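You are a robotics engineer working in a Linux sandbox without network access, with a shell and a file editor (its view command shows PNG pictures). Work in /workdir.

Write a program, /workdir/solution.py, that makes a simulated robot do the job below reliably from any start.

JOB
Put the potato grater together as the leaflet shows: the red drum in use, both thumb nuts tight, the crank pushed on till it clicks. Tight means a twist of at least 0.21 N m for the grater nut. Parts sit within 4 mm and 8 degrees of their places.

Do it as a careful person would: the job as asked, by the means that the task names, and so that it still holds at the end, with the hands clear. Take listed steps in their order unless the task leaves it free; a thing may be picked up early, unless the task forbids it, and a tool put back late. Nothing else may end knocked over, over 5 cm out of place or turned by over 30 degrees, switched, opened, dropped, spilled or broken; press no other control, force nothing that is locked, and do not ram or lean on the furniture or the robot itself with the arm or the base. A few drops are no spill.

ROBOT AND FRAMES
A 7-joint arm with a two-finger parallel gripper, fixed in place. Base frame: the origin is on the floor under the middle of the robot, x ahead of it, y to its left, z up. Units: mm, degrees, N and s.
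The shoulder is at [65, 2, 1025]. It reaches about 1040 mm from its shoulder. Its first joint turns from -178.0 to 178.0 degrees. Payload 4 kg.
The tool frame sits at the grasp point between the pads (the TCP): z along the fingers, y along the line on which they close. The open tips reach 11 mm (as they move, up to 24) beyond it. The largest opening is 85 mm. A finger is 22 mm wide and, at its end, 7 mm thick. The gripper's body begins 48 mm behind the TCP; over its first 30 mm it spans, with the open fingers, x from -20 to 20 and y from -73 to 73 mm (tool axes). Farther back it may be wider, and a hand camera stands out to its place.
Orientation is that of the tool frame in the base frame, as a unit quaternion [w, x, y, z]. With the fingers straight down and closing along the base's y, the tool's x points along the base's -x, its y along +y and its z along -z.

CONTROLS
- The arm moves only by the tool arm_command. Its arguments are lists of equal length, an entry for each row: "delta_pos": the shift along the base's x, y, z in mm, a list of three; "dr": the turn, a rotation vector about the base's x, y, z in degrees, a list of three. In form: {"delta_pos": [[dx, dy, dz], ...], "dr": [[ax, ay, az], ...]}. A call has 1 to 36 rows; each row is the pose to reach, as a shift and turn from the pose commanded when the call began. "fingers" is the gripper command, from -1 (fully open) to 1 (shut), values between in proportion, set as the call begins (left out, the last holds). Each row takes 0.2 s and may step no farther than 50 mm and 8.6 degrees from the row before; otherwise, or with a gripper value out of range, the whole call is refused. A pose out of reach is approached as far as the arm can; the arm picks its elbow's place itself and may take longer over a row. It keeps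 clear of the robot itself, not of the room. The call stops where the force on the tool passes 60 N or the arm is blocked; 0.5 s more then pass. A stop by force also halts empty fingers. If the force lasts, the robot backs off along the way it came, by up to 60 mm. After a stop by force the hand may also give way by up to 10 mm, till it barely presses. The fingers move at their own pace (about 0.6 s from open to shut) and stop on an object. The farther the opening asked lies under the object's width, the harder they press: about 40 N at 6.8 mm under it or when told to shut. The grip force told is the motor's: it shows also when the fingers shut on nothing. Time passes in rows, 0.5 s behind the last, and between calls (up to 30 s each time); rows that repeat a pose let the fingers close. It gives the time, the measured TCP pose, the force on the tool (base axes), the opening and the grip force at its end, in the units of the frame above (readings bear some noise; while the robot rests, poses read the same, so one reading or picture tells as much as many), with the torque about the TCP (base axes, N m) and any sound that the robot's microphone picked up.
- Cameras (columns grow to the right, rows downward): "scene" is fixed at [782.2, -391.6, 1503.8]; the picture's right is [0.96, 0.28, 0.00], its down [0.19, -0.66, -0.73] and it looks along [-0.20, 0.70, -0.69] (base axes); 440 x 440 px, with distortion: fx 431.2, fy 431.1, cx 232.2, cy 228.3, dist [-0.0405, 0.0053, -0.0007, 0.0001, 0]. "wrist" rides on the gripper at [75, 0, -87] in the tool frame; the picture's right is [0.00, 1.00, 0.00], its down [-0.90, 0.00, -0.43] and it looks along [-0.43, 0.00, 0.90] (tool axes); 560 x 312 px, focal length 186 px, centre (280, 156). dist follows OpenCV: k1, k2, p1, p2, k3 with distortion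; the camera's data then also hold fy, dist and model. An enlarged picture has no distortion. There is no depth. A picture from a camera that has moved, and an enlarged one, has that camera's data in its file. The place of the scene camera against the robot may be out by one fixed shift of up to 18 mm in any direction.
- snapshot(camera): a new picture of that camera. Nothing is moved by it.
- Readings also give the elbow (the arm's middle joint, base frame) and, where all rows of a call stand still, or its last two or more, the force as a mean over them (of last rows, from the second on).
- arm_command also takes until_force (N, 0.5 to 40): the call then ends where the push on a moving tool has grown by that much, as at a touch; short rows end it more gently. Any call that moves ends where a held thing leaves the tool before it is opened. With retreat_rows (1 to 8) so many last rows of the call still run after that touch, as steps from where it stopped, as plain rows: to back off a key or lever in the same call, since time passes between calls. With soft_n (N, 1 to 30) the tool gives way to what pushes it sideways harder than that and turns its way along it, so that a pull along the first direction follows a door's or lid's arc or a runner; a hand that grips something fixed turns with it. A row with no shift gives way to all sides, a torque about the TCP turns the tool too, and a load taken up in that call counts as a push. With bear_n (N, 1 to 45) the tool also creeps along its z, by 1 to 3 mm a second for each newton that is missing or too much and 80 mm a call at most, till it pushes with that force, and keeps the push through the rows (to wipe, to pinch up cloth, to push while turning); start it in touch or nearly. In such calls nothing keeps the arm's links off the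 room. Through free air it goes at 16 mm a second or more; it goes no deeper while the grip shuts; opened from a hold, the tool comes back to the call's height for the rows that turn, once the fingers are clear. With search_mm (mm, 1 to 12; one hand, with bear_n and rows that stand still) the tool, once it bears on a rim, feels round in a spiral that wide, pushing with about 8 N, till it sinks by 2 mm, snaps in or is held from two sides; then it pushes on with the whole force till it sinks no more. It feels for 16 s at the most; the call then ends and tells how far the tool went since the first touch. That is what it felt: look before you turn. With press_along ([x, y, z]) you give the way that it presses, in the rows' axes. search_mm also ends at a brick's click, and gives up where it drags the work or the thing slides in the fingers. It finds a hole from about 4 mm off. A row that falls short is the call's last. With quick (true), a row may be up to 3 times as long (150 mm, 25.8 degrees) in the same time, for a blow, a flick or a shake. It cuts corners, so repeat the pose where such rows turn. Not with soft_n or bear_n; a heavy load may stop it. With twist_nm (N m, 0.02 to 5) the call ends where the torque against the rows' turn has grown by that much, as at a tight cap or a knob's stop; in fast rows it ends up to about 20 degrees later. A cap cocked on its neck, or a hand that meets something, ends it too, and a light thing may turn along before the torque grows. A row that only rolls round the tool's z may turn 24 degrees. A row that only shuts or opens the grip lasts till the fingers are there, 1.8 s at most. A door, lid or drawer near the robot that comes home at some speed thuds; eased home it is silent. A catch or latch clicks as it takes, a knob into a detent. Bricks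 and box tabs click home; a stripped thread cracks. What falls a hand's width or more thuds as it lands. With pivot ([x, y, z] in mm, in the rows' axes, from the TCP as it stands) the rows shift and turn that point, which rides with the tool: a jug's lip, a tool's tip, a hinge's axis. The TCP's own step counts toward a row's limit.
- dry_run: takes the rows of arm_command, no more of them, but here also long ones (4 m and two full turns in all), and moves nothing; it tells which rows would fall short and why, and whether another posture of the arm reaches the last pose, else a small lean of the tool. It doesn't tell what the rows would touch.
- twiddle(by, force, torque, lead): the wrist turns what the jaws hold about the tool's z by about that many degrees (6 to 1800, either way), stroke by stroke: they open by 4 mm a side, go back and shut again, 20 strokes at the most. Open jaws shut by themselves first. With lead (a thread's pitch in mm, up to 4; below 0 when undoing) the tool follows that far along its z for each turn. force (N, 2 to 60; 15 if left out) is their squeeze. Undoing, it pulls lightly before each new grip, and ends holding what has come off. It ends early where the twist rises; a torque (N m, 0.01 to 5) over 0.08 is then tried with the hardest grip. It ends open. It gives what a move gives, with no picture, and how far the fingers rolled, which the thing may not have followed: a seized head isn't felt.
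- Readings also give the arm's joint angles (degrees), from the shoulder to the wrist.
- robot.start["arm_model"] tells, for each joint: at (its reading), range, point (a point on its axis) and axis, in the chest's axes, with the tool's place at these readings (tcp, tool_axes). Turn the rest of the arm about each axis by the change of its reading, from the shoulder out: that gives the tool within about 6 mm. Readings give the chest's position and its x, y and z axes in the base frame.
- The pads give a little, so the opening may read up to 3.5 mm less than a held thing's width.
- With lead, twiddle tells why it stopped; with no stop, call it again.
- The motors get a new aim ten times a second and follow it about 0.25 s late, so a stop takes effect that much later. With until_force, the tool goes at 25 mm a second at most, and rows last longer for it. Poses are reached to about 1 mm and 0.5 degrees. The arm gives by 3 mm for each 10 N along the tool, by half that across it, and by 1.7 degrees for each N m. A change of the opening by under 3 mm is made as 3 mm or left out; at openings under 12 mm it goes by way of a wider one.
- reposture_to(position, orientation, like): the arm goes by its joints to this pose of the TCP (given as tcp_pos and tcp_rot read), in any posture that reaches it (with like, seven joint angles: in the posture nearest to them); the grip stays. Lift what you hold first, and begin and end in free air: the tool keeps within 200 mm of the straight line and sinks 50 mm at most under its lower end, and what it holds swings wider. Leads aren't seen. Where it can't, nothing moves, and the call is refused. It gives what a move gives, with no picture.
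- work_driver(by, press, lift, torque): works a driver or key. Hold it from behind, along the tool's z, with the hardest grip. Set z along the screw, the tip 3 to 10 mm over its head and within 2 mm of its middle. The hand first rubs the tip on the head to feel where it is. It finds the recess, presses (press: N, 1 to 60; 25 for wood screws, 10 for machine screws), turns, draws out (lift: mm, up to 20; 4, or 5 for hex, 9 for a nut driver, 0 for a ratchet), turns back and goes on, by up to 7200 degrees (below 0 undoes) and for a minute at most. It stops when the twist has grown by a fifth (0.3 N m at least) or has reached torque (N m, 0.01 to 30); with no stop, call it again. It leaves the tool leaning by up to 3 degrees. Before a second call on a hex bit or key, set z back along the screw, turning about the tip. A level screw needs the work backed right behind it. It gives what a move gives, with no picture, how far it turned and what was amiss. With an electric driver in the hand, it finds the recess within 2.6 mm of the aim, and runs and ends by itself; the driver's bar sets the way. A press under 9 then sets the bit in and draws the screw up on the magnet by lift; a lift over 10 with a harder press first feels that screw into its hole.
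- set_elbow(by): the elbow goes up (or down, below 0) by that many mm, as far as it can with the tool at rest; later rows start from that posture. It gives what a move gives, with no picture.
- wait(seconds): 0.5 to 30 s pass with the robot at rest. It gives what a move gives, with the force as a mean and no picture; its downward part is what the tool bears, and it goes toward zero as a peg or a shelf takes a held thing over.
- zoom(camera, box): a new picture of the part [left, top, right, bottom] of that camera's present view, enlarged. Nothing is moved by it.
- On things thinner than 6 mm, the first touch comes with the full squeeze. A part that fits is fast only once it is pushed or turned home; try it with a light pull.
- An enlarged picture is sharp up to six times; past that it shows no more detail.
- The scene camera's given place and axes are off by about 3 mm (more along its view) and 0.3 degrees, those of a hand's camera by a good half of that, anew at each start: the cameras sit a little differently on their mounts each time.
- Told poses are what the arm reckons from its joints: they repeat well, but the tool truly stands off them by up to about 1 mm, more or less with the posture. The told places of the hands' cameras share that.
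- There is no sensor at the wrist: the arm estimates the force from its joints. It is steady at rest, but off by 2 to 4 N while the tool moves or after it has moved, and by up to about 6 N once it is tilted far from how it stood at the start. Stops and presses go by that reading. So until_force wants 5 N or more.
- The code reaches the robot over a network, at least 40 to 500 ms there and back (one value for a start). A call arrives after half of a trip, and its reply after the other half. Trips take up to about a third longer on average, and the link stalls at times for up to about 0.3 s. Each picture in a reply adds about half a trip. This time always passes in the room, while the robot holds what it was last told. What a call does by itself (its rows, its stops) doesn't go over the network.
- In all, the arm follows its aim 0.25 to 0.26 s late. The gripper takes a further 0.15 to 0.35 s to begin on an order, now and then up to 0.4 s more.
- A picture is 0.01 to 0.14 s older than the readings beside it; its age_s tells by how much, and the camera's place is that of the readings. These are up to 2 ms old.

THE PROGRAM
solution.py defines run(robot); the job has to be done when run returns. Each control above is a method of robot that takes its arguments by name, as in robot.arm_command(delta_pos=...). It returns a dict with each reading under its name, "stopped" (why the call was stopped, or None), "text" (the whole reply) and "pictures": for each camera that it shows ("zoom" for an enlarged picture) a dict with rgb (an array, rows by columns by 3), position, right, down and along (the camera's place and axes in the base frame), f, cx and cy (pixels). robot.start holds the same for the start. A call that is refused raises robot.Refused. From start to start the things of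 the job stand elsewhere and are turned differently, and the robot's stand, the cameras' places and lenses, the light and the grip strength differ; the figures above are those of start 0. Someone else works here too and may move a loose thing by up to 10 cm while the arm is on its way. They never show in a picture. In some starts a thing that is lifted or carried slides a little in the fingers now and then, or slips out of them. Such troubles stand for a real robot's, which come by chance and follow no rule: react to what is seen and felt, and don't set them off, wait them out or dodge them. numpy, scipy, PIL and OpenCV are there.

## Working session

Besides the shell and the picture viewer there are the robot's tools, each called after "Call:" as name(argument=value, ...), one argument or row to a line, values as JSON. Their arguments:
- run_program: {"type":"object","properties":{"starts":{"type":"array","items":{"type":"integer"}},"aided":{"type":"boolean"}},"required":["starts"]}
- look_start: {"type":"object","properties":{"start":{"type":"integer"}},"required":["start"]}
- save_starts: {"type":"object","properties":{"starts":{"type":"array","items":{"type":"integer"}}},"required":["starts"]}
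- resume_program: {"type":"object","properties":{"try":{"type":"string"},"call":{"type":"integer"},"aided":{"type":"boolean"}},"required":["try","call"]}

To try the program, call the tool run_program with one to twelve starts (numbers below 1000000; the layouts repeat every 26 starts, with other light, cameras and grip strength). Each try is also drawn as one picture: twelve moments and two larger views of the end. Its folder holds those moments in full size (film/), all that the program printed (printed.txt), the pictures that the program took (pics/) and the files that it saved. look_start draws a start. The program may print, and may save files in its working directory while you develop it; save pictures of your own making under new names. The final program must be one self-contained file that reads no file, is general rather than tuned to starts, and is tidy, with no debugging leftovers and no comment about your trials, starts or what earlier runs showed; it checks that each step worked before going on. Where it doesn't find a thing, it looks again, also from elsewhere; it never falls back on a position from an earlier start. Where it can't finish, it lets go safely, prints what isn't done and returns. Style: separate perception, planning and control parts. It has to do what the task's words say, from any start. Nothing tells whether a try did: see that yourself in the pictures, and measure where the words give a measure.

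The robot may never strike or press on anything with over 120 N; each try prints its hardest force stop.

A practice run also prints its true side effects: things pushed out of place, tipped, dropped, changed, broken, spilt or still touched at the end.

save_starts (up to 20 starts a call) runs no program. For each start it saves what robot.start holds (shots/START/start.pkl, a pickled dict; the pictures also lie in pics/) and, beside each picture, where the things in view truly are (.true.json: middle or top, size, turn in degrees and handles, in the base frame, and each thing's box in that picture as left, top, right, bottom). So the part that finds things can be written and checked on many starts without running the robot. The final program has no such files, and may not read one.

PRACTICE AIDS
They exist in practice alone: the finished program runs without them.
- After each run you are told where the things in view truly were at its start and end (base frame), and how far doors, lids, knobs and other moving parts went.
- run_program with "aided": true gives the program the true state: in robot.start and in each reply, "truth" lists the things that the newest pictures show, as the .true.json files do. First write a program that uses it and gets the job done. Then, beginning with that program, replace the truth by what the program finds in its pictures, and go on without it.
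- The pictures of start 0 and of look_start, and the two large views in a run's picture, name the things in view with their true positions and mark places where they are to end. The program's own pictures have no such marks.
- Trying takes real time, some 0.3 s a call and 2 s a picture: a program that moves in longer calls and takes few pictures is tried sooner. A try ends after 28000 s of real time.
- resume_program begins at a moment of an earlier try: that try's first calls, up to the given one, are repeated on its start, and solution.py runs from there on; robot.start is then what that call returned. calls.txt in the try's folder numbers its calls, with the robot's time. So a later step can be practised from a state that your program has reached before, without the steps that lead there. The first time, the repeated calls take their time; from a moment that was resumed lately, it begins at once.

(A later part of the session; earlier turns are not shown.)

```bash
cd /workdir; sed -n 331,600p src/h_job.py; cat src/g_arm.py
```

```text
    def push_on(self, home, seat):
        """Pushes the crank on till it clicks, then draws the drum, which gives way, back to the middle.
        A push that fails may shift the crank in the fingers, so it is gripped anew for the next, harder one."""
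        arm, load, clicks = self.arm, self.mover.load, self.arm.clicks
        self.pushes += 1
        self.slide_in(home, seat, 1.5, 3)
        load.tries = max(load.tries, Planner.TRIES)
        for depth in np.arange(5, 11 + 3 * min(self.pushes, 4), 1.5):
            if arm.clicks > clicks or -np.dot(arm.reply["contact_force"], seat.way) > min(3 + 10 * self.pushes, 45):
                break
            self.mover.check(arm.line(shifted(home, depth * seat.way), 2))
        if arm.clicks == clicks:
            self.withdraw(home, seat)
        self.fast.add(load.thing)
        for _ in range(3):
            if self.short_of(home, seat) < self.PLAY - 0.4:
                self.mover.check(arm.line(shifted(home, -self.PLAY * seat.way), 2))

    def centre(self, crank, seat, views):
        """Takes the crank where it hangs, turns it straight down, and slides the drum to the middle by it."""
        short, upright = seat.misfit(crank)[0], turn(seat.way, seat.spin_of(crank))
        move = Ways(self.planner, crank, [Seat("shaft", crank.pose)]).first_move()
        if move:
            self.grip(crank, move, views)
            try:
                tool = turned(self.arm.tool, upright, seat.pose[:3, 3])
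                self.arm.line(shifted(tool, (short + np.clip(short / 2, -self.PLAY, self.PLAY)) * seat.way), 3,
                              until_force=10)
            finally:
                self.let_go()
            self.mover.back_off()

    def nudge(self, block, seat):
        """Pushes a block, and the plate under it, back upright with the tips of the shut fingers."""
        arm, outward = self.arm, seat.outward
        face = apply(seat.pose, block.shape.middle) + block.shape.high[0] * outward
        tool = self.planner.poke(block, face, -outward, *self.scene.named("plate"), *self.scene.named("red drum"))
        if tool is not None:
            arm.open_to(0)
            self.mover.travel(shifted(tool, 20 * outward))
            arm.line(shifted(tool, -self.PLAY * outward), 2.5, until_force=7)
            self.mover.shift(20 * outward)

    def let_go(self):
        load, self.mover.load = self.mover.load, None
        self.scene.put(load.thing, self.arm.tool @ load.within)
        self.arm.open_to(max(load.width + Planner.RELEASE + 1.5, 16))

    def tighten(self, nut, seat):
        """Turns a nut that is between the fingers down its stud till the twist rises, well above what is asked."""
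        arm, height = self.arm, seat.misfit(nut)[0]
        torques = [0.3, 0.3, 0.25, 0.25]
        for _ in range(7):
            turns = min(max(height, 0) / self.PITCH + 0.7, 4)
            stopped = arm.call("twiddle", by=360 * turns, lead=self.PITCH, torque=torques[0])
            nut.pose = shifted(seat.pose, max(height - turns * self.PITCH, 0) * Z if not stopped else 0 * Z)
            fit = refine(nut.shape, nut.pose, [self.watcher.view_of(nut.shape, nut.pose, 15)], [], 3,
                         (1, 1, 4, 2, 2, 2))
            if fit.quality < 0.5:
                break
            nut.pose, height = fit.pose, seat.misfit(Thing(nut.name, nut.kind, fit.pose))[0]
            if stopped and "twist" in stopped and height < 1.5:
                self.fast.add(nut)
                break
            if stopped:
                arm.call("twiddle", by=-200, lead=-self.PITCH)
            elif height < 0.7 and len(torques) > 1:
                torques.pop(0)
        self.mover.back_off()
        arm.roll(arm.reply["joint angles"][6])

    def tighten_again(self, nut, seat):
        hold = min(nut.kind.holds, key=lambda hold: hold.cost + hold.tool[2, 2])
        move = Ways(self.planner, nut, [seat], held=hold).first_move()
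        if move is None:
            raise Setback("there is no room to turn the nut")
        tool = shifted(move.goal @ hold.tool, max(seat.misfit(nut)[0], 0) * Z)
        self.arm.open_to(hold.width + 12)
        self.mover.travel(tool @ pose(-Planner.BACK_OFF * Z))
        self.reach_down(tool)
        self.tighten(nut, seat)

    def put(self):
        """Puts the load where it is to go, or by if that fails."""
        load = self.mover.load
        move = self.planner.onward(load)
        load.tries += 1
        if move is None or load.tries > 6:
            return self.put_down()
        load.move, seat = move, move.seat
        home = self.line_up(move)
        if seat.name == "crank":
            self.push_on(home, seat)
        else:
            self.slide_in(home, seat, 2.5 + self.THREAD * (seat.name == "nut"))
        if seat.name == "nut":
            self.mover.load, load.thing.pose = None, self.arm.tool @ load.within
            return self.tighten(load.thing, seat)
        self.let_go()
        return self.mover.back_off()

    def put_down(self):
        """Lowers the load, turned as it is, on to a free spot and lets it go."""
        arm, load = self.arm, self.mover.load
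        at = arm.tool @ load.within
        lowest = np.r_[apply(at, load.thing.shape.middle)[:2], apply(at, load.thing.shape.corners)[:, 2].min()]
        for spot in self.planner.free_spots(load.thing, 1):
            with contextlib.suppress(Setback):
                self.mover.travel(shifted(arm.tool, spot + 40 * Z - lowest))
        drop = apply(arm.tool @ load.within, load.thing.shape.corners)[:, 2].min() - self.scene.table
        arm.line(shifted(arm.tool, -(drop + 10) * Z), 5, until_force=6)
        self.let_go()
        self.mover.back_off()


class Job:
    """Works through the leaflet's steps."""

    ROUNDS = 20

    def __init__(self, robot, start):
        self.arm, self.scene = Arm(robot, start), Scene()
        self.planner = Planner(self.scene, Kinematics(start))
        self.mover = Mover(self.arm, self.planner)
        self.watcher = Watcher(self.mover, start)
        self.fitter = Fitter(self.watcher)

    def choose(self, step):
        """Of the parts that suit a step, the one that is easiest to fit."""
        seat = step.on(self.scene.base)

        def cost(thing):
            move = None if thing.pose is None else Ways(self.planner, thing, [seat]).first_move()
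            return (thing.pose is None, move.cost if move else np.inf)

        things = [thing for thing in self.scene.named(step.name) if thing not in self.scene.fitted.values()]
        return things[0] if len(things) == 1 else min(things, key=cost)

    def fetch(self, thing, seat, views):
        """Takes the thing, or first one that is in its way."""
        move = self.planner.next_move(thing, seat)
        for other in self.planner.in_the_way(thing, seat, move):
            other_views = self.watcher.locate(other)
            aside = self.planner.aside(other, clear_of=[thing.middle, seat.pose[:3, 3]])
            if aside:
                return self.fitter.take(other, aside, other_views)
        if move is None:
            raise Setback(f"there is no way to take the {thing.name}")
        short, aside, _ = seat.misfit(thing)
        return self.fitter.take(thing, move, views, seat.pattern, -seat.way
                                if aside < 5 and abs(short) < seat.engage else Z)

    def centre_drum(self, step, crank):
        """Gives whether the crank shows on its shaft, and sets it right if it hangs askew or has shifted."""
        for tries_left in (2, 1, 0):
            views = self.watcher.inspect_crank(crank, step.on(self.scene.base))
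            seat = step.on(self.scene.base)
            if views and (abs(seat.misfit(crank)[0]) < 3 and abs(seat.spin_of(crank)) < 4 or not tries_left):
                return True
            if views:
                self.fitter.centre(crank, seat, views)
        return False

    def right_plates(self):
        """Sets upright the plates that the drum has tipped outward, by the blocks on them."""
        for step in [step for step in SEATS if step.name == "block"]:
            block, seat = self.scene.fitted[step], step.on(self.scene.base)
            for _ in range(2):
                if self.watcher.tipped_out(block, seat) < 2.3:
                    break
                self.fitter.nudge(block, seat)

    def advance(self, step, thing):
        """Looks at how a step stands and does what comes next. Gives whether it is done."""
        if step.name == "crank" and thing in self.fitter.fast and not self.mover.load and self.centre_drum(step, thing):
            self.right_plates()
            return True
        if not self.mover.load:
            views, seat = self.watcher.locate(thing), step.on(self.scene.base)
            if step.name not in ("nut", "crank") and np.hypot(*seat.misfit(thing)[:2]) < 10:
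                self.scene.prefer_seat(thing, views, seat)
            short, aside, degrees = seat.misfit(thing)
            fast = thing in self.fitter.fast or step.name not in ("nut", "crank")
            if np.hypot(short, aside) < 3 and degrees < 5 and fast:
                return True
            self.fitter.fast.discard(thing)
            if step.name == "nut" and short < Fitter.THREAD + 2 and aside < 3 and degrees < 10:
                self.fitter.tighten_again(thing, seat)
                return False
            self.fetch(thing, seat, views)
        self.fitter.put()
        return False

    def recover(self, setback):
        """Brings the hand clear after a setback, and seeks what has slipped out of it or has been moved."""
        arm, mover, load = self.arm, self.mover, self.mover.load
        arm.stay(2)
        lost, place = load and arm.opening < 1.2, arm.tool[:3, 3]
        if lost:
            mover.load = None
        mover.shift(25 * Z)
        if arm.reply["joint angles"][5] < 0:
            mover.unfold_wrist()
        elif mover.cramped():
            mover.reposture(self.planner.lookout(self.planner.kinematics.polar(place)[1], 0))
        if lost:
            self.watcher.seek_below(load.thing, place)
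        elif isinstance(setback, SeatGone) and load.tries > 1:
            self.watcher.seek_all(1)

    def complete(self, step):
        thing, last, searches = self.choose(step), None, 0
        for _ in range(self.ROUNDS):
            try:
                if self.advance(step, thing):
                    self.scene.fitted[step] = thing
                    return
            except Setback as setback:
                print(f"Setback in fitting the {step.name}: {setback}.")
                last, searches = setback, searches + isinstance(setback, Unseen)
                if searches == 3:
                    break
                with contextlib.suppress(Setback):
                    self.recover(setback)
        raise Setback(last or f"the {step.name} does not sit")

    def check_all(self):
        """Looks the finished grater over. Parts that can still be got at are put right; others are named."""
        doubtful = self.watcher.doubtful_steps()
        for step in [step for step in OPEN_SEATS if step in doubtful]:
            doubtful.remove(step)
            del self.scene.fitted[step]
            self.complete(step)
        print("The grater is put together.", *(f"The {step.name} may have shifted." for step in doubtful))

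    def finish(self):
        """Leaves the hand empty, open and clear."""
        with contextlib.suppress(Setback):
            if self.mover.load:
                self.fitter.put_down()
        with contextlib.suppress(Setback):
            self.mover.rise(self.planner.lookout(0, 0)[2, 3])

    def run(self):
        try:
            self.watcher.survey()
            for step in SEATS:
                if step not in self.scene.fitted:
                    self.complete(step)
            self.check_all()
        except Exception as trouble:
            left = [step.name for step in SEATS if step not in self.scene.fitted]
            print(f"Stopped: {trouble}. Not fitted: {', '.join(left) or 'nothing'}.")
        self.finish()


def run(robot):
    Job(robot, robot.start).run()
# ======================================================================================
# Control
# ======================================================================================

class Setback(Exception):
    """A step did not go as planned; it can be tried again after a new look."""


class SeatGone(Setback):
    """The base or board that a thing is to go on is not where it was."""


class Unseen(Setback):
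    """A thing is nowhere on the table, as far as the camera can tell."""


class Arm:
    """The robot's calls, in terms of tool poses."""

    def __init__(self, robot, start):
        self.robot, self.clicks = robot, 0
        self.note(start)
        picture = start["pictures"]["wrist"]
        self.mount = inverse(self.tool) @ camera_pose(picture)
        self.focal, self.centre = picture["f"], np.array([picture["cx"], picture["cy"]])
        self.frame = np.array(picture["rgb"].shape[1::-1], float)

    def note(self, reply):
        self.reply, self.opening = reply, float(np.clip(reply["width"], 0, 85))
        self.tool = pose(reply["tcp_pos"], Rotation.from_quat(np.roll(reply["tcp_rot"], -1)).as_matrix())
        self.clicks += any(line.startswith("heard") and ("snap" in line or "click" in line)
                           for line in reply["text"].splitlines())
        return reply["stopped"]

    def call(self, name, **arguments):
        """Makes a call and gives why it was stopped, if it was."""
        try:
            return self.note(getattr(self.robot, name)(**arguments))
        except self.robot.Refused as refusal:
            raise Setback(f"{name} was refused: {refusal}") from refusal

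    def follow(self, tools, **options):
        rows = [self.tool]
        for tool in tools:
            rows += straight(rows[-1], tool, 48, 8.4)
        for part in np.array_split(np.array(rows[1:]), (len(rows) - 2) // 32 + 1):
            part = np.array(straight(self.tool, part[0], 48, 8.4) + list(part[1:]))
            stopped = self.call("arm_command", delta_pos=(part[:, :3, 3] - self.tool[:3, 3]).tolist(),
                                dr=[rotvec(row[:3, :3] @ self.tool[:3, :3].T).tolist() for row in part], **options)
            if stopped:
                return stopped
        return None

    def line(self, tool, pace=20.0, **options):
        return self.follow(straight(self.tool, tool, pace, pace / 4) + [tool], **options)

    def roll(self, degrees):
        """Turns the tool about its own z."""
        angles = np.linspace(0, degrees, int(abs(degrees) / 20) + 2)[1:]
        for part in np.array_split(angles, len(angles) // 8 + 1):
            steps = np.outer(part - part[0] + angles[0], self.tool[:3, 2])
            self.call("arm_command", delta_pos=np.zeros_like(steps).tolist(), dr=steps.tolist())

    def distance(self, tool):
        return float(np.linalg.norm(self.tool[:3, 3] - tool[:3, 3]))

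    def stay(self, rows=1, **options):
        return self.call("arm_command", delta_pos=[[0, 0, 0]] * rows, dr=[[0, 0, 0]] * rows, **options)

    def open_to(self, width):
        self.stay(fingers=float(np.clip(1 - width / 42.5, -1, 1)))

    def enlarged(self, corner, size):
        corner = np.clip(corner, 0, self.frame - size)
        reply = self.robot.zoom(camera="wrist", box=[*corner.tolist(), *(corner + size).tolist()])
        return reply["pictures"]["zoom"]

    def picture_of(self, points):
        """An enlarged picture that holds the points."""
        local = apply(inverse(self.tool @ self.mount), points)
        pixels = np.clip(local[:, :2] / np.maximum(local[:, 2:], 20) * self.focal + self.centre, 0, self.frame)
        size = self.frame * np.clip(((pixels.max(0) - pixels.min(0)) / self.frame).max(), 1 / 6, 1)
        return self.enlarged((pixels.min(0) + pixels.max(0) - size) / 2, size)

    def wide_picture(self):
        """A sharp picture of all that the camera sees beyond the fingers."""
        size = self.frame * 3 / 8
        return stitch([self.enlarged(np.array([left, top]), size)
                       for left in (self.frame[0] / 2 - size[0], self.frame[0] / 2) for top in (0, size[1])])
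```

```bash
cd /workdir; cat src/f_plan.py
```

```text
# ======================================================================================
# Planning
# ======================================================================================

DOWN = np.diag([-1.0, 1.0, -1.0])


def ramp(value, fine, limit):
    """0 while a value is fine, 1 at its limit, and without end beyond."""
    share = np.maximum((value - fine) / (limit - fine), 0)
    return np.where(share > 1, np.inf, share ** 2)


class Kinematics:
    """The arm with its elbow up. A posture lists azimuth, shoulder, elbow and the three wrist angles."""

    def __init__(self, start):
        model = start["arm_model"]
        points = np.array(model["point"], float)
        self.shoulder = np.r_[points[0, :2], points[1, 2]] + start["chest position"]
        self.upper, self.fore, self.hand = (np.linalg.norm(a - b) for a, b in (
            (points[1], points[3]), (points[3], points[5]), (points[5], model["tcp"])))
        self.longest = self.upper + self.fore - 9

    def polar(self, point):
        return float(np.linalg.norm(point[:2] - self.shoulder[:2])), heading(point - self.shoulder)

    def postures(self, tools):
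        """The postures for some tool poses, and the wrist's distances from the shoulder."""
        wrist = tools[:, :3, 3] - self.hand * tools[:, :3, 2] - self.shoulder
        reach = np.linalg.norm(wrist, axis=1)
        azimuth = np.arctan2(wrist[:, 1], wrist[:, 0])
        elbow = np.arccos(np.clip((reach ** 2 - self.upper ** 2 - self.fore ** 2) / (2 * self.upper * self.fore), -1,
                                  1))
        shoulder = np.arccos(wrist[:, 2] / reach) - np.arctan2(self.fore * np.sin(elbow),
                                                               self.upper + self.fore * np.cos(elbow))
        forearm = Rotation.from_euler("ZY", np.c_[azimuth, shoulder + elbow]).as_matrix()
        rest = forearm.transpose(0, 2, 1) @ tools[:, :3, :3]
        return np.degrees(np.c_[azimuth, shoulder, elbow, np.arctan2(rest[:, 1, 2], rest[:, 0, 2]),
                                np.arccos(rest[:, 2, 2].clip(-1, 1)), np.arctan2(-rest[:, 2, 1], rest[:, 2, 0])]), reach

    def posture(self, tool):
        return self.postures(tool[None])[0][0]

    def tool(self, posture):
        azimuth, shoulder, elbow, twist, bend, roll = posture
        upper = turn(Z, azimuth) @ turn(Y, shoulder)
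        fore = upper @ turn(Y, elbow)
        hand = fore @ turn(Z, twist) @ turn(Y, bend) @ turn(Z, roll + 180)
        return pose(self.shoulder + self.upper * upper[:, 2] + self.fore * fore[:, 2] + self.hand * hand[:, 2], hand)

    def joints(self, tool):
        """The readings of the seven joints in that posture."""
        azimuth, shoulder, elbow, twist, bend, roll = self.posture(tool)
        return [azimuth, shoulder, 0.0, elbow, -twist, bend, -roll]

    def strain(self, tools):
        """How awkward some tool poses are: 0 if easy, without end if out of reach."""
        postures, reach = self.postures(tools)
        _, _, elbow, twist, bend, roll = postures.T
        return (3 * ramp(reach, self.longest - 30, self.longest) + 3 * ramp(elbow, 130, 141) + 3 * ramp(-bend, -28, -13)
                + 2 * ramp(bend, 95, 111) + 8 * ramp(abs(twist), 45, 95) + 3 * ramp(abs(roll), 105, 155))

    def within_reach(self, tool):
        """The pose, moved on the level towards or away from the shoulder if the arm needs that."""
        wrist = tool[:3, 3] - self.hand * tool[:3, 2] - self.shoulder
        out = np.linalg.norm(wrist[:2])
        most = np.sqrt(max((self.longest - 4) ** 2 - wrist[2] ** 2, 0))
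        return shifted(tool, np.r_[wrist[:2], 0] * (np.clip(out, 270, most) / out - 1))


def blend(a, b, share):
    return pose(a[:3, 3] + share * (b[:3, 3] - a[:3, 3]),
                from_rotvec(share * rotvec(b[:3, :3] @ a[:3, :3].T)) @ a[:3, :3])


def straight(a, b, mm, degrees=8.0):
    """Evenly spaced poses from just after a to b."""
    count = int(np.ceil(max(np.linalg.norm(b[:3, 3] - a[:3, 3]) / mm, turn_size(a, b) / degrees, 1e-6)))
    return [blend(a, b, (k + 1) / count) for k in range(count)]


def cheapest(ease, further):
    """The least sum of a known cost and a further one that is worked out only where it may matter."""
    best = (np.inf, None, None)
    for k in np.argsort(ease):
        if ease[k] >= best[0] - 0.05:
            break
        cost, detail = further(k)
        if ease[k] + cost < best[0]:
            best = (ease[k] + cost, k, detail)
    return best


@dataclass(eq=False)
class Move:
    """Taking a thing at one tool pose, with the fingers opened so far, and putting it in a seat."""
    pick: np.ndarray
    opening: float
    hold: Hold
    seat: Seat
    goal: np.ndarray
    cost: float


@dataclass(eq=False)
class Load:
    """A thing in the hand: its pose in the tool frame as last measured, those in which it was gripped and came to rest
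    after slides, the opening that it gives, the step that it is for, if any, and the tries to put it."""
    thing: Thing
    within: np.ndarray
    gripped: list
    width: float
    move: Move
    step: Seat
    tries: int = 0


class Ways:
    """The ways in which a thing can get to one of some seats, being put by on stands where that helps.
    Costs are first reckoned from the arm's reach alone. What is in the hand's way is looked at only along the
    way that seems best, till that stays the best."""

    DETOUR = 7.0

    def __init__(self, planner, thing, seats, stands=(), held=None, ignored=()):
        kind, self.planner = thing.kind, planner
        self.things = planner.scene.others(thing, *ignored)
        self.holds = [held] * bool(held) + (kind.holds if stands or not held else [])
        self.finals, self.ends = len(seats), [*seats, *stands]
        self.starts = [Thing(thing.name, kind, where) for where in (thing.pose, *(stand.pose for stand in stands))]
        self.goals = [planner.goals(kind, end) for end in self.ends]
        tools, outlines = np.array([hold.tool for hold in self.holds]), np.array([hold.outline for hold in self.holds])
        self.put_ease = [planner.ease(goals, tools, outlines, end) + extras
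                         for end, (goals, extras) in zip(self.ends, self.goals)]
        first = np.zeros((len(tools), 1)) if held else planner.ease(thing.pose @ kind.twins, tools, outlines)
        self.take_ease = [first, *self.put_ease[self.finals:]]
        self.take = np.array([ease.min(1) for ease in self.take_ease]) + [hold.cost for hold in self.holds]
        self.put = np.array([ease.min(1) + end.cost for ease, end in zip(self.put_ease, self.ends)])
        self.takes, self.puts = {}, {}
        if held:
            self.take[1:, 0] = self.take[0, 1:] = np.inf
            self.takes[0, 0] = None, held.width

    def likeliest(self):
        """The cost and the legs (start, hold, end) of the way that seems best."""
        rest = np.where(np.arange(len(self.ends)) < self.finals, 0, np.inf)
        for _ in range(3 if len(self.starts) > 1 else 0):
            rest[self.finals:] = self.DETOUR + (self.take[1:] + (self.put + rest[:, None]).min(0)).min(1)
        onward = (self.put + rest[:, None]).min(0)
        cost, start, legs = (self.take[0] + onward).min(), 0, []
        while np.isfinite(cost) and (start > 0 or not legs):
            hold = (self.take[start] + onward).argmin()
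            legs.append((start, hold, (self.put[:, hold] + rest).argmin()))
            start = legs[-1][2] - self.finals + 1
        return cost, legs

    def check_take(self, start, h):
        if (start, h) not in self.takes:
            thing, hold = self.starts[start], self.holds[h]
            tools = thing.pose @ thing.kind.twins @ hold.tool
            cost, k, opening = cheapest(self.take_ease[start][h],
                                        lambda k: self.planner.pick_cost(thing, tools[k], hold, self.things))
            self.take[start, h], self.takes[start, h] = cost + hold.cost, (tools[k or 0], opening)
        return self.take[start, h]

    def check_put(self, end, h):
        if (end, h) not in self.puts:
            seat, hold, goals = self.ends[end], self.holds[h], self.goals[end][0]
            cost, k, _ = cheapest(self.put_ease[end][h], lambda k: (self.planner.put_cost(goals[k] @ hold.tool, hold,
                                                                                          seat, self.things), None))
            self.put[end, h], self.puts[end, h] = cost + seat.cost, goals[k or 0]
        return self.put[end, h]

    def first_move(self, limit=np.inf):
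        """The first move of the best way, with the cost of the whole way, if that is under the limit."""
        move = None
        for tried in range(4000):
            cost, legs = self.likeliest()
            if cost >= limit - (0.1 + 0.01 * tried if move else 0):
                break
            cost = self.DETOUR * (len(legs) - 1)
            for start, hold, end in legs[:1] + legs[:0:-1]:
                cost += self.check_take(start, hold) if cost < limit else 0
                cost += self.check_put(end, hold) if cost < limit else 0
            if cost < limit:
                (_, hold, end), limit = legs[0], cost
                move = Move(*self.takes[0, hold], self.holds[hold], self.ends[end], self.puts[end, hold], cost)
        return move


class Planner:
    BACK_OFF = 45.0
    RELEASE = 8.0
    TALLEST = 150.0
    TRIES = 3

    def __init__(self, scene, kinematics):
        self.scene, self.kinematics = scene, kinematics

    def ease(self, poses, tools, outlines, seat=None):
        """The cost of each hold on a thing in each of some poses, minding only the arm's reach and the table."""
        lean = np.degrees(np.arccos(np.clip(-tools[:, :3, 2] @ poses[:, 2, :3].T, -1, 1)))
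        costs = (10 if seat and seat.engage else 6) * (lean / 66) ** 2 + 20 * ramp(lean, 60, 82)
        costs[(outlines @ poses[:, 2, :3].T).min(1) + poses[:, 2, 3] < self.scene.table + 1.2] = np.inf
        if seat and seat.name == "nut":
            costs[(tools[:, 2, 2] > -0.995) | (np.linalg.norm(tools[:, :2, 3], axis=1) > 2.5)] = np.inf
        if seat and seat.name == "crank":
            # A pad square behind its arm pushes it straightest; and its hub should face the camera.
            costs[np.abs(tools[:, 2, 1]) < 0.98] += 14
            costs[tools[:, 0, 0] > 0] += 2
        holds, twins = np.nonzero(np.isfinite(costs))
        if len(holds):
            at, strain = poses[twins] @ tools[holds], self.kinematics.strain
            costs[holds, twins] += strain(at) + 0.3 * strain(at @ pose(-self.BACK_OFF * Z))
        return costs

    def hand_room(self, tool, opening, things, backs=(0.0,), way=None):
        way = tool[:3, 2] if way is None else way
        room = 7.0
        for back in backs:
            room = self.scene.clearance(hand_solids(round(opening)), shifted(tool, -back * way), things, room)
            if room < 1:
                break
        return room

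    @staticmethod
    def squeeze_cost(room):
        return float(4 * ramp(-room, -7, -1.2))

    def pick_cost(self, thing, tool, hold, things):
        """The cost of what is near the hand as it comes, closes and lifts, and the opening to come with."""
        room = self.hand_room(tool, hold.width, things, (0, 15, 35), -Z)
        best = (np.inf, None)
        for extra, cost in ((18, 0.0), (12, 0.6), (8, 1.5)) if room > 1.2 else ():
            opening = min(max(hold.width + extra, 16), 85)
            if self.hand_room(tool, opening, [thing], (0, 12, 25)) > 1.2:
                near = min(room, self.hand_room(tool, opening, things, (0, 12, 25, self.BACK_OFF)))
                best = min(best, (cost + self.squeeze_cost(near), opening), key=lambda option: option[0])
                if near >= room:
                    break
        return best

    def put_cost(self, tool, hold, seat, things):
        room = self.hand_room(tool, hold.width, things, (0, 12, 25, 50), seat.way)
        if room > 1.2:
            room = min(room, self.hand_room(tool, hold.width + self.RELEASE, things, (0, 12, 25, self.BACK_OFF)) + 1)
        return self.squeeze_cost(room)

    @staticmethod
    def goals(kind, seat):
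        """The poses that count as being in a seat, and what each costs."""
        if seat.name == "crank":
            angles = np.arange(-90, 91, 15)
            return np.array([seat.pose @ pose(rot=turn(Z, a)) for a in angles]), np.abs(angles) / 90
        return seat.pose @ kind.twins, 0.0

    def free_spots(self, thing, count):
        """Level places near the arm's easy reach with room to put a thing down."""
        scene, shoulder = self.scene, self.kinematics.shoulder
        grid = np.array([shoulder + turn(Z, azimuth) @ (out, 0, 0)
                         for out in range(350, 720, 15) for azimuth in np.arange(-180, 180, 1.5)])
        grid = grid[scene.inside_rim(grid) > 40]
        grid[:, 2], edge = scene.table, scene.inside_rim(grid) - 25
        for board in scene.others():
            if board.name.endswith("board") or board is scene.base:
                inside = (board.shape.high[:2] - np.abs(apply(inverse(board.pose), grid)[:, :2])).min(1)
                grid[inside > 0, 2] += BOARD_TOP
                edge = np.minimum(edge, -inside if board is scene.base else np.abs(inside))
        points = np.vstack([apply(other.pose, np.vstack([other.shape.wire, other.shape.skin_at]))
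                            for other in scene.others(thing)])
        away = cKDTree(points[points[:, 2] > scene.table + BOARD_TOP + 3, :2]).query(grid[:, :2])[0]
        size = min(thing.shape.radius, 45)
        merit = np.where(edge > 0.85 * size + 4, np.minimum(away, 90 + 0.1 * away), 0)
        merit = merit - np.abs(np.linalg.norm(grid[:, :2] - shoulder[:2], axis=1) - 530) / 12
        spots = []
        while len(spots) < count and merit.max() > size:
            spots.append(grid[merit.argmax()])
            merit[np.linalg.norm(grid - spots[-1], axis=1) < 90] = 0
        return spots

    def stands(self, thing):
        """Seats in which a thing can be put by: those that the boards have for it, and free spots."""
        scene, kind = self.scene, thing.kind
        seats = [seat.on(board) for name, part, seat in STANDS if thing.name.endswith(part)
                 for board in scene.named(name) if board.pose is not None]
        for spot, up in itertools.product(self.free_spots(thing, 3), kind.rests):
            lying = abs(up[2]) < 1
            steps = 12 if lying else 0 if kind.topples else 6 if kind.spin else 1
            for yaw in 30 * np.arange(steps):
                rot = turn(Z, yaw) @ turn_between(up, Z)
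                under = (*(rot @ kind.shape.middle)[:2], (kind.shape.corners @ up).min())
                seats.append(Seat("spot", pose(spot - under, rot), cost=5.0 * (lying and not kind.spin)))
        return [seat for seat in seats
                if scene.clearance(kind.shape, shifted(seat.pose, 6 * Z), scene.others(thing, seat.carrier), 6) > 5]

    def next_move(self, thing, seat, held=None, ignored=()):
        """The move that puts a thing in its seat, or else the one that puts it by for a better grip."""
        move = Ways(self, thing, [seat], (), held, ignored).first_move()
        if move and move.cost < Ways.DETOUR + 1:
            return move
        return Ways(self, thing, [seat], self.stands(thing), held, ignored).first_move(move.cost
                                                                                       if move else np.inf) or move

    def aside(self, thing, held=None, clear_of=()):
        """The cheapest move that puts a thing by, if it can be well away from some points."""
        def away(stand, points):
            return min((np.linalg.norm(apply(stand.pose, thing.shape.middle) - point) for point in points),
                       default=np.inf)

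        stands = [stand for stand in self.stands(thing) if held or away(stand, [thing.middle]) > 50]
        stands = [replace(stand, cost=stand.cost + max(170 - away(stand, clear_of), 0) / 3) for stand in stands]
        return Ways(self, thing, stands, (), held).first_move() if stands else None

    def onward(self, load):
        """The move for a load: as planned, or planned anew if it has shifted or does not go in."""
        thing, move, hold = load.thing, load.move, Hold(inverse(load.within), load.width, 0)
        mm, degrees = thing.kind.apart(load.within, inverse(move.hold.tool))
        seat = move.seat.pattern.on(move.seat.carrier) if move.seat.carrier else move.seat
        if load.tries < self.TRIES and mm < 3 and degrees < 5 and np.allclose(seat.pose, move.seat.pose):
            return move
        if load.tries < self.TRIES and load.step:
            move = self.next_move(thing, load.step.on(self.scene.base), hold)
            if move:
                return move
        return self.aside(thing, hold)

    def in_the_way(self, thing, seat, move):
        """The loose parts that lean on a thing, lie where it is to go, or make it much harder to fit."""
        scene = self.scene

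        def gap(other, *poses):
            raised = Thing(other.name, other.kind, shifted(other.pose, 300 * Z))
            return min(scene.clearance(thing.shape, shifted(where, 300 * Z), [raised], 150) for where in poses)

        near = [other for other in scene.loose_parts(thing) if gap(other, thing.pose, seat.pose) < 150]
        found = [other for other in near if gap(other, seat.pose, shifted(seat.pose, -25 * seat.way)) < 3
                 or (gap(other, thing.pose) < 3 and other.tilt > max(8, thing.tilt))]
        if near and not found and (move is None or move.cost > 14):
            free = self.next_move(thing, seat, ignored=near)
            if free and (move is None or free.cost < move.cost - 12):
                direct = Ways(self, thing, [seat], ignored=near).first_move() or free
                tools = [free.pick, direct.goal @ direct.hold.tool]
                found = [other for other in near
                         if min(self.hand_room(tool, free.opening, [other], (0, 25, 50)) for tool in tools) < 4]
        return found

    def room_along(self, tools, opening, load, enough):
        """The least room for the hand, and for what it holds, along some tool poses."""
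        things = self.scene.others(load.thing if load else None)
        for tool in tools:
            enough = self.scene.clearance(hand_solids(round(opening)), tool, things, enough)
            if load:
                enough = self.scene.clearance(load.thing.shape, tool @ load.within, things, enough)
        return enough

    def swing(self, a, b, pace=42):
        """Tool poses from a to b along which the joints turn evenly, at a pace that swells and fades."""
        first, last = self.kinematics.posture(a), self.kinematics.posture(b)
        shares = np.linspace(0, 1, 25)
        tools = [self.kinematics.tool(first + share * (last - first)) for share in shares]
        rows = np.cumsum([0] + [max(np.linalg.norm(p[:3, 3] - q[:3, 3]) / pace, turn_size(p, q) / 7.4, 1e-6)
                                for p, q in zip(tools, tools[1:])])
        paces = np.r_[0.4, np.ones(int(rows[-1])), 0.4]
        marks = np.interp(np.cumsum(paces) / paces.sum() * rows[-1], rows, shares)
        return [self.kinematics.tool(first + share * (last - first)) for share in marks[:-1]] + [b]

    def arch(self, tools, opening, load, room):
        """The tool poses, raised into one hump that leaves so much room."""
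        def raised(tool, height):
            rise = height - tool[2, 3]
            return self.kinematics.within_reach(shifted(tool, rise * Z)) if rise > 3 else tool

        def lowest(tool):
            heights = tool[2, 3] + np.arange(0, 290, 18)
            return next((h for h in heights if self.room_along([raised(tool, h)], opening, load, room) >= room),
                        heights[-1])

        heights = ndimage.maximum_filter1d([lowest(tool) for tool in tools], 3)
        heights = np.minimum(np.maximum.accumulate(heights), np.maximum.accumulate(heights[::-1])[::-1])
        rows = np.arange(len(tools))
        return list(map(raised, tools, (heights - 22 * np.abs(rows[:, None] - rows)).max(1)))

    def hazard(self, tools, load):
        """How bad a way is: for the arm's reach, and for the load if it fell from high up or near the table's rim."""
        tools = np.array(tools)
        hazard = np.isinf(self.kinematics.strain(tools)).sum()
        if load:
            places = (tools @ load.within)[:, :3] @ np.r_[load.thing.shape.middle, 1]
            hazard += np.exp(-self.scene.inside_rim(places) / (60 + places[:, 2] - self.scene.table)).sum()
        return hazard

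    def route(self, a, b, opening, load=None):
        """Tool poses from a to b, as low as leaves room, and round tall things where that is safer than over them."""
        distance = np.linalg.norm(a[:3, 3] - b[:3, 3])
        far = distance > 60 or turn_size(a, b) > 20
        room = 28 if far else min(self.room_along([a, b], opening, load, 13) - 1, 12)
        level, ways = [a] + self.swing(a, b, 28 if load else 40), []
        bows = np.sin(np.linspace(0, np.pi, len(level))) ** 2
        for bulge in (0, -60, 60, -120, 120, -180, 180):
            if abs(bulge) < 8 * len(level) and (not ways or self.hazard(ways[0], load)):
                outward = [unit((tool[:3, 3] - self.kinematics.shoulder) * (1, 1, 0)) for tool in level]
                bowed = [self.kinematics.within_reach(shifted(tool, bulge * bow * out))
                         if abs(bulge * bow) > 1 else tool
                         for tool, bow, out in zip(level, bows, outward)]
                over = self.arch(bowed, opening, load, room)
                up = straight(a, over[0], 28) + [over[0]] if over[0] is not a else []
                down = [over[-1]] + straight(over[-1], b, 28) if over[-1] is not b else []
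                ways.append(up + over[1:] + down)
        return min(ways, key=lambda way: self.hazard(way, load))

    def poke(self, thing, point, way, *left_out):
        """A tool pose in which the shut fingers, leaning back, reach to a point of a thing from one side."""
        vertices = hand_solids(0).vertices
        tips, tools = vertices[vertices[:, 2] > tip_reach(0) - 8], []
        for lean, aside, roll in itertools.product((13, 22, 32, 42), (0, -20, 20), (0, 90, 180, 270)):
            rot = turn(way, aside) @ turn(np.cross(way, Z), lean) @ turn(Z, heading(way) + roll) @ DOWN
            ahead = tips @ rot.T @ way
            tools.append(pose(point - rot @ tips[ahead > ahead.max() - 0.1].mean(0), rot))
        things = self.scene.others(thing, *left_out)
        best = cheapest(self.kinematics.strain(np.array(tools)),
                        lambda k: (self.squeeze_cost(self.hand_room(tools[k], 0, things, (0, 10, 20), way)), None))[1]
        return None if best is None else tools[best]

    def clear_distance(self, thing, goal, seat, least):
        """How far before its goal a thing has to be to have good room, there and above."""
        things = self.scene.others(thing)
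        tight = [back for back in np.arange(least, 150, 6) if seat.way[2] < -0.5 or back == least
                 if self.scene.clearance(thing.shape, shifted(goal, -back * seat.way), things, 12) < 12]
        return max(tight) + 6 if tight else least

    def lookout(self, azimuth, side):
        """A tool pose high above the table, fingers down, with the camera turned to one side."""
        return pose(self.kinematics.shoulder + turn(Z, azimuth) @ (560, 0, 65),
                    turn(Z, azimuth + (90 * side or 180)) @ DOWN)

    def calibration_poses(self, mount, target, start):
        """Tool poses that look at a point from the left and from the right, upright and leaning."""
        azimuth, tools = self.kinematics.polar(target)[1], []
        first = np.sign(self.kinematics.posture(start)[5]) or 1
        for yaw, lean in ((100, 0), (100, 25), (0, 0), (-100, 25), (-100, 0)):
            options = []
            for less, distance in itertools.product((0, 20, 40), (260, 290, 320, 350)):
                rot = turn(Z, azimuth + 180 - first * np.sign(yaw) * (abs(yaw) - less)) @ turn(Y, lean) @ DOWN
                ray = unit((-0.5, 0, 1)) if not lean else unit((-1, 0, 1))
                options.append(pose(target - rot @ (mount[:3, 3] + distance * ray), rot))
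            free = [tool for tool, strain in zip(options, self.kinematics.strain(np.array(options)))
                    if strain < 3 and self.room_along([tool], 85, None, 35) >= 35
                    and apply(tool, hand_solids(85).vertices)[:, 2].min() > self.scene.table + self.TALLEST + 25]
            tools += free[:1]
        return tools

    def viewpoints(self, mount, target, radius, start, left_out=(), count=2):
        """Tool poses, fingers down, from which the camera sees a ball well and from different sides."""
        things = [thing for thing in self.scene.others(*left_out) if not thing.name.endswith("board")]
        azimuth, distance = self.kinematics.polar(target)[1], max(215, 2.2 * radius)
        tools, costs = [], []
        for yaw, ahead, aside, scale in itertools.product(range(-120, 121, 30), (22, 38), (-0.6, -0.3, 0, 0.3, 0.6),
                                                          (1, 1.3, 1.7)):
            rot = turn(Z, azimuth + 180 + yaw) @ DOWN
            ray = unit((-np.sin(np.radians(ahead)), aside, np.cos(np.radians(ahead))))
            if ahead > 30 or abs(aside) < 0.1:
                tools.append(pose(target - rot @ (mount[:3, 3] + scale * distance * ray), rot))
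                costs.append(5 * (scale - 1) + abs(aside))
        tools = np.array(tools)
        eyes = (tools @ mount)[:, :3, 3]
        postures = self.kinematics.postures(tools)[0]
        costs = np.array(costs) + self.kinematics.strain(tools)
        spots = target + 0.6 * radius * spread_directions(14) * (1, 1, 0.4)
        chosen, here = [], self.kinematics.posture(start)

        def hindrance(k):
            if self.room_along([tools[k]], 85, None, 35) < 35:
                return np.inf, None
            hidden = hand_solids(85, False).hides(apply(inverse(tools[k]), spots), mount[:3, 3])
            for thing in things:
                back = inverse(thing.pose)
                hidden |= thing.shape.hides(apply(back, spots + 0.5 * radius * unit(eyes[k] - spots)),
                                            apply(back, eyes[k]))
            return 6 * hidden.mean(), None

        for _ in range(count):
            travel = np.abs(postures - here).max(1) / 60
            k = cheapest(costs + travel, hindrance)[1]
            if k is None:
                break
            chosen.append(tools[k])
            here = postures[k]
            apart = np.degrees(np.arccos(np.clip(unit(eyes - target) @ unit(eyes[k] - target), -1, 1)))
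            costs = costs + 8 * np.maximum(1 - apart / 42, 0)
        return chosen
```

```bash
cd /workdir; cat src/c_kinds.py; cat exp/P.py; cat exp/k6.py; cat exp/L.py; ls; ls runs 2>/dev/null | tail -30
```

```text
@dataclass
class Grip:
    """A way to pinch a part, in its own frame. The fingers point toward, or swing by up to so many degrees
    about the line across which they close; their tips go past the point by one of the depths, the first best.
    The point may lie up to aside mm off the middle of the pads."""
    at: tuple
    across: np.ndarray
    width: float
    toward: np.ndarray
    swing: float
    depths: tuple
    cost: float = 0.0
    aside: float = 8.0


@dataclass(eq=False)
class Hold:
    """The tool's pose in a part's frame, and the part's width between the pads."""
    tool: np.ndarray
    width: float
    cost: float

    def outline(self):
        """A fixed number of the hand's outermost points."""
        return apply(self.tool, np.resize(hand_solids(round(self.width)).corners, (48, 3)))


@dataclass
class Kind:
    """spin: so many turns about z leave it the same (0: round). rests: its axes that may point up.
    topples: whether it falls over when stood on a level top with its z upright.
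    twists: by how many degrees it may turn between the pads, about the upright."""
    shape: Shape
    colour: int
    spin: int
    rests: tuple
    grips: tuple = ()
    topples: bool = False
    twists: int = 0

    def twins(self):
        """The turns that leave it the same, a round thing's in steps."""
        return np.array([pose(rot=turn(Z, a)) for a in np.arange(0, 360, 360 / (self.spin or 24))])

    def holds(self):
        """All ways to hold it in which only the pads touch it."""
        holds = []
        for grip in self.grips:
            swings = [swing for swing in range(-165, 181, 15) if abs(swing) <= grip.swing]
            asides = [aside for aside in (0, -4, 4, -8, 8) if abs(aside) <= grip.aside]
            for swing, side, aside, (rank, depth) in itertools.product(swings, (1, -1), asides, enumerate(grip.depths)):
                z, y = turn(grip.across, swing) @ grip.toward, side * unit(grip.across)
                tool = pose(grip.at, np.c_[np.cross(y, z), y, z]) @ pose((aside, 0, depth - tip_reach(grip.width)))
                gaps = hand_solids(round(grip.width)).gaps(apply(inverse(tool), self.shape.wire))
                if gaps[:, 2:].min() > 2 and gaps[:, :2].min() > -1.5:
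                    holds.append(Hold(tool, grip.width, grip.cost + rank + aside ** 2 / 16))
        return holds

    def apart(self, a, b):
        """How far two of its poses lie apart, in mm and degrees."""
        degrees = min(turn_size(a @ twin, b) for twin in self.twins) if self.spin else angle_between(a[:3, 2], b[:3, 2])
        return float(np.linalg.norm(apply(a, self.shape.middle) - apply(b, self.shape.middle))), degrees


@dataclass(eq=False)
class Thing:
    name: str
    kind: Kind
    pose: np.ndarray = None

    @property
    def shape(self):
        return self.kind.shape

    @property
    def middle(self):
        return apply(self.pose, self.shape.middle)

    @property
    def rest(self):
        """The direction, in its own frame, that would point up if it stood or lay square."""
        up = self.pose[2, :3]
        sides = [X, Y] if self.kind.spin else [unit(up * (1, 1, 0))]
        return max((sign * way for way in (*sides, Z) for sign in (1, -1)), key=lambda way: way @ up)

    @property
    def tilt(self):
        return angle_between(self.rest, self.pose[2, :3])


def make_kinds():
    drum = (Grip((0, 0, 58), Y, 54, X, 75, (10,), 0, 0), Grip((0, 0, 40), Y, 54, X, 75, (10,), 0.5, 0),
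            Grip((0, 0, 76), Y, 54, X, 75, (10,), 0.5, 0), Grip((0, 0, 86), Y, 54.4, -Z, 30, (11,), 0, 0),
            Grip((0, 0, 30), Y, 54.4, Z, 30, (11,), 1, 0), Grip((0, 0, 110), Y, 10, -Z, 30, (10,), 3, 0))
    chute = (Grip((0, 0, 36), X, 60, -Z, 90, (9, -6), 0, 0), Grip((0, 0, 36), Y, 48, -Z, 90, (9, -6), 0, 0),
             Grip((0, 18, 24), X, 60, Z, 180, (0,), 4, 0), Grip((22, 0, 24), Y, 48, Z, 180, (0,), 4, 0),
             Grip((0, 60, 2), X, 28, -Y, 180, (8, 2), 5, 0))
    dish = (Grip((29.8, 44.8, 22), X + Y, 14.7, -Z, 15, (9,), 0, 0),
            Grip((29.8, -44.8, 22), X - Y, 14.7, -Z, 15, (9,), 0, 0),
            Grip((0, 30, 17), X, 69, -Z, 180, (4,), 2, 4), Grip((0, 0, 17), X, 69, -Z, 180, (6, -4), 1, 4),
            Grip((33.4, 25, 22), X, 2.6, -Z, 60, (8,), 4, 0), Grip((33.4, -25, 22), X, 2.6, -Z, 60, (8,), 4, 0),
            Grip((0, 48.4, 22), Y, 2.6, -Z, 45, (8,), 4, 0), Grip((28, 0, 14.85), Z, 29.7, -X, 60, (5,), 4, 0))
    plate = (Grip((0, 0, 54), Y, 56, -Z, 60, (18, 8), 0, 0), Grip((0, 0, 45), Y, 56, -Z, 180, (2, -2, -6), 3),
             Grip((0, 0, 60), X, 8, -Z, 45, (22, 10), 2, 0), Grip((0, 0, 50), X, 8, -Z, 180, (4, -3, -10), 3, 4))
    brush = (Grip((0, 0, 105), Y, 22, -Z, 90, (9, 3, 0)), Grip((0, 0, 70), Y, 12, X, 75, (4, 1), 2))
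    crank = (Grip((26, 0, 17.35), Z, 5.3, Y, 180, (7, 2), 0, 4), Grip((52, 0, 39), X, 22, Y, 180, (7, 2), 4, 4),
             Grip((52, 0, 39), Y, 22, X, 180, (7, 2), 4, 4), Grip((26, 0, 17.35), Y, 13, -Z, 180, (4, 0), 4, 4),
             Grip((0, 0, 10), Y, 22, -Z, 180, (6, 2), 5, 4))
    pusher = tuple(Grip((0, 0, 69), turn(Z, a) @ X, 29.7, -Z, 90, (9, 2), 0, 0) for a in range(0, 180, 30)) + (
        Grip((0, 0, 25), X, 52.2, Z, 180, (8, -2), 2, 0), Grip((0, 0, 25), Y, 40, Z, 180, (8, -2), 2, 0))
    nut = (Grip((0, 0, 11.5), Y, 27.7, X, 90, (6, 3, 0)),)
    block = (Grip((0, 0, 16), Y, 24, -Z, 180, (6, 2, -1)), Grip((0, 0, 16), X, 18, -Z, 180, (6, 2, -1)),
             Grip((0, 0, 12.5), Z, 25, X, 180, (5, 1), 0.5))
    return {
        "base": Kind(base_shape(), GREEN, 1, (Z,)),
        "socket board": Kind(socket_board_shape(), WOOD, 1, (Z,)),
        "parts board": Kind(parts_board_shape(), WOOD, 1, (Z,)),
        "leaflet": Kind(leaflet_shape(), WHITE, 1, (Z,)),
        "red drum": Kind(drum_shape(RED), RED, 0, (X, Z, -Z), drum, True),
        "blue drum": Kind(drum_shape(BLUE), BLUE, 0, (Z, X, -Z), drum, True),
        "yellow drum": Kind(drum_shape(YELLOW), YELLOW, 0, (Z, X, -Z), drum, True),
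        "chute": Kind(chute_shape(), WHITE, 2, (Z, -Z, -unit((43.8, 0, 26))), chute),
        "dish": Kind(dish_shape(), WHITE, 2, (Z, -Z, Y, X), dish, twists=8),
        "plate": Kind(plate_shape(), BLACK, 2, (Z, X, Y), plate, True),
        "brush": Kind(brush_shape(), WHITE, 0, (Z, X), brush, True),
        "crank": Kind(crank_shape(), BLACK, 1, (Y, -Y, Z, -Z), crank, True),
        "pusher": Kind(pusher_shape(), WOOD, 2, (Z, X, Y, -Z), pusher),
        "nut": Kind(nut_shape(), BLACK, 0, (Z, -Z, X), nut),
        "block": Kind(block_shape(), BRASS, 2, (Z, X, Y, -Z), block),
    }


@dataclass(eq=False)
class Seat:
    """A place for a part: its pose, the way in which it goes in, and how far before the end it may first touch."""
    name: str
    pose: np.ndarray
    engage: float = 0.0
    way: np.ndarray = field(default_factory=lambda: -Z)
    cost: float = 0.0
    carrier: Thing = None
    pattern: "Seat" = None

    def on(self, carrier):
        """This seat, given in the frame of a base or board, where that stands now."""
        return Seat(self.name, carrier.pose @ self.pose, self.engage, carrier.pose[:3, :3] @ self.way, self.cost,
                    carrier, self)

    @property
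    def outward(self):
        """For a seat on the base, the direction along the drum and away from it."""
        return np.sign(self.pattern.pose[0, 3] - MID) * self.carrier.pose[:3, 0]

    def spin_of(self, thing):
        """By how many degrees a thing is turned about the seat's z."""
        return heading(self.pose[:3, :3].T @ thing.pose[:3, 0])

    def misfit(self, thing):
        """How far a thing is from sitting here: mm short along the way in, mm aside, and degrees."""
        goal = self.pose @ pose(rot=turn(Z, self.spin_of(thing))) if self.name == "crank" else self.pose
        off = apply(goal, thing.shape.middle) - thing.middle
        short = float(off @ self.way)
        return short, float(np.linalg.norm(off - short * self.way)), thing.kind.apart(thing.pose, goal)[1]


LYING = np.c_[-Z, Y, X]

# Where parts can be put by, in the frames of the boards.
STANDS = (
    *(("socket board", "plate", Seat("slot", pose((x, -110, BOARD_TOP + 1)), 14)) for x in SPARE_SLOTS),
    *(("socket board", "drum", Seat("socket", pose((*at, 12)), 22)) for at in SPARE_SOCKETS),
    ("socket board", "brush", Seat("socket", pose((*SPARE_BRUSH_SOCKET, BOARD_TOP + 1)), 24)),
    *(("parts board", "drum", Seat("cradle", pose(CRADLE, turn(Z, yaw) @ LYING) @ pose(-58 * Z))) for yaw in (0, 180)),
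)

# The leaflet's steps, in the frame of the base.
SEATS = (
    *(Seat("plate", pose((x, 0, DECK)), 20) for x in SLOTS),
    Seat("dish", pose((MID, 0, DECK)), 20),
    Seat("red drum", pose((MID - 58, 0, AXLE), LYING), 22),
    *(Seat("block", pose((x, 0, 91)), 12) for x in SLOTS),
    Seat("chute", pose((MID, 0, POST_TOP)), 18),
    *(Seat("nut", pose((MID, y, POST_TOP + 4.2)), 14) for y in POSTS),
    Seat("crank", pose((MID + 64, 0, AXLE), LYING), 14, -X),
    Seat("pusher", pose((MID, 0, POST_TOP + 2)), 46),
    Seat("brush", pose((*BRUSH_SOCKET, DECK)), 23),
    Seat("blue drum", pose((*BLUE_SOCKET, SOCKET_TOP - 22)), 22),
    Seat("yellow drum", pose((*YELLOW_SOCKET, SOCKET_TOP - 22)), 22),
)
# The steps that can be done again once the grater is together.
OPEN_SEATS = tuple(seat for seat in SEATS if seat.name not in ("plate", "dish", "red drum", "chute", "nut"))
# views of a pure run from its pics; survey(run) rebuilds the scene and saves tmp/worldN.pkl
exec(open('/workdir/exp/L.py').read())
def picture(run,c,name='zoom'):
    C=calls(run);k=[x for x in sorted(C) if C[x][1]=='zoom'].index(c);f=sorted(f for f in glob.glob(f'runs/{run}/pics/*.json') if '/000_' not in f)[k];p=json.load(open(f));p['rgb']=np.array(Image.open(f[:-4]+'png').convert('RGB'));return p
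def calls(run): return {int(l.split()[0]):(float(l.split()[1]),l.split()[3]) for l in open(f'runs/{run}/calls.txt')}
MOUNT=pickle.load(open('runs/026_start26/state074.pkl','rb'))['mount']
def as_view(p,cam,opening=85): return View(p,camera_pose(p)@inverse(MOUNT),opening,cam)
def groups(run):
    G=[];C=calls(run)
    for c in sorted(C):
        if C[c][1]=='zoom':
            if G and G[-1][-1]==c-1: G[-1].append(c)
            else: G.append([c])
    return G
def survey(run):
    S=Scene();G=groups(run);wide=lambda g:as_view(stitch([picture(run,c) for c in g]),S.camera)
    V=[wide(g) for g in G[:6]];S.camera.balance_on_table([v.rgb for v in V]);S.find_table(V);S.find_base(V);S.find(S.named('leaflet')[0],V)
    k=next(k for k in range(6,20) if len(G[k])==4);S.calibrate([as_view(picture(run,g[0]),S.camera) for g in G[6:k]])
    V+=[wide(g) for g in G[k:k+6]];S.find_table(V);S.find(S.named('leaflet')[0],V);S.find_missing(V);S.find_missing(V)
    pickle.dump((S.table,S.rim,[t.pose for t in S.things]),open(f'tmp/world{run.split("start")[1]}.pkl','wb'))
    pickle.dump((S.camera.balance,S.camera.error),open(f'tmp/cam_{run}.pkl','wb'))
    return S
if __name__=='__main__' and sys.argv[0].endswith('P.py'):
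    for run in sys.argv[1:]:
        S=survey(run);print(run,[(t.name,None if t.pose is None else (t.middle.round().tolist(),round(t.tilt))) for t in S.things if t.name in('base','dish','nut','plate')],[t.name for t in S.things if t.pose is None])
exec(open('/workdir/exp/P.py').read())
def setup(run):
    S=Scene();n=run.split('start')[1];S.table,S.rim,Ps=pickle.load(open(f'tmp/world{n}.pkl','rb'));S.camera.balance,S.camera.error=pickle.load(open(f'tmp/cam_{run}.pkl','rb'))
    S.things[0].pose=Ps[0];S.things[3].pose=Ps[3]
    return S,[as_view(stitch([picture(run,c) for c in g]),S.camera) for g in [g for g in groups(run) if len(g)==4][:12]]
for run in sys.argv[1:]:
    S,V=setup(run)
    for b in S.things[1:3]:
        se=S.search(b,V,(-3,3));r=se.breed(*se.seeds(40000,lambda at:S.inside_rim(at)>-20))
        print(b.name,[(round(float(s),2),fs(f),round(f.evidence,2),apply(f.pose,b.shape.middle)[:2].round().tolist(),round(heading(f.pose[:3,0]))) for s,f in [(s,se.polish(rr[None],p[None])[0]) for rr,p,s in list(zip(*r))[:5]]])
exec(open('/workdir/exp/lib.py').read());exec(open('/workdir/exp/dbg.py').read())
import glob
def load_views(run,cam):
    out=[]
    for rec in pickle.load(open(f'runs/{run}/views.pkl','rb')):
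        c,p,tool,op=rec[:4]
        v=View(dict(p,rgb=cv2.imdecode(p['png'],1)),tool,op,cam);v.call=c;v.age=p.get('age_s');v.rec=rec;out.append(v)
    return out
def scene_of(run):
    st=pickle.load(open(sorted(glob.glob(f'runs/{run}/state*.pkl'))[0],'rb'));S=Scene();S.camera.balance,S.camera.error,S.table,S.rim=st['balance'],st['error'],st['table'],st['rim'];return S
def herr(th,P,v):
    c=apply(P,th.shape.middle);L=[t for t in v.rec[4] if t['name']==TRUE[th.name]]
    if not L: return None
    t=min(L,key=lambda t:np.linalg.norm(c-t['centre']));return np.r_[v.tool[:3,:3].T@(c-t['centre']),angle_between(P[:3,2],Z)-t['tilt']]
def state_scene(run,c0):
    S=scene_of(run);st=pickle.load(open(f'runs/{run}/state{c0:03d}.pkl','rb'))
    for t,p in zip(S.things,st['poses']): t.pose=p
    S.fitted={SEATS[a]:S.things[b] for a,b in st['fitted'].items()}
    return S,Planner(S,Kinematics(st['start']))
def fs(f): return 'None' if f is None else f"q{f.quality:.2f} e{f.edges:.2f} c{f.colour:.2f} s{f.shown:.1f}"
build.py
chk.py
dev
exp
lg.py
mont.py
pics
resume.py
runs
shots
showstarts.py
solution.py
src
src_v1
src_v2
src_v3
src_v4
src_v5
start0
tmp
wrap.py
018_start6
018_start7
018_start8
019_start6
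020_start0
020_start1
020_start28
020_start3
020_start30
020_start34
020_start38
021_start38
022_start38
023_start34
024_start38
025_start34
026_start26
026_start31
026_start32
026_start33
026_start35
026_start36
026_start37
027_start26
028_start13
028_start14
028_start15
028_start16
028_start17
028_start18
```

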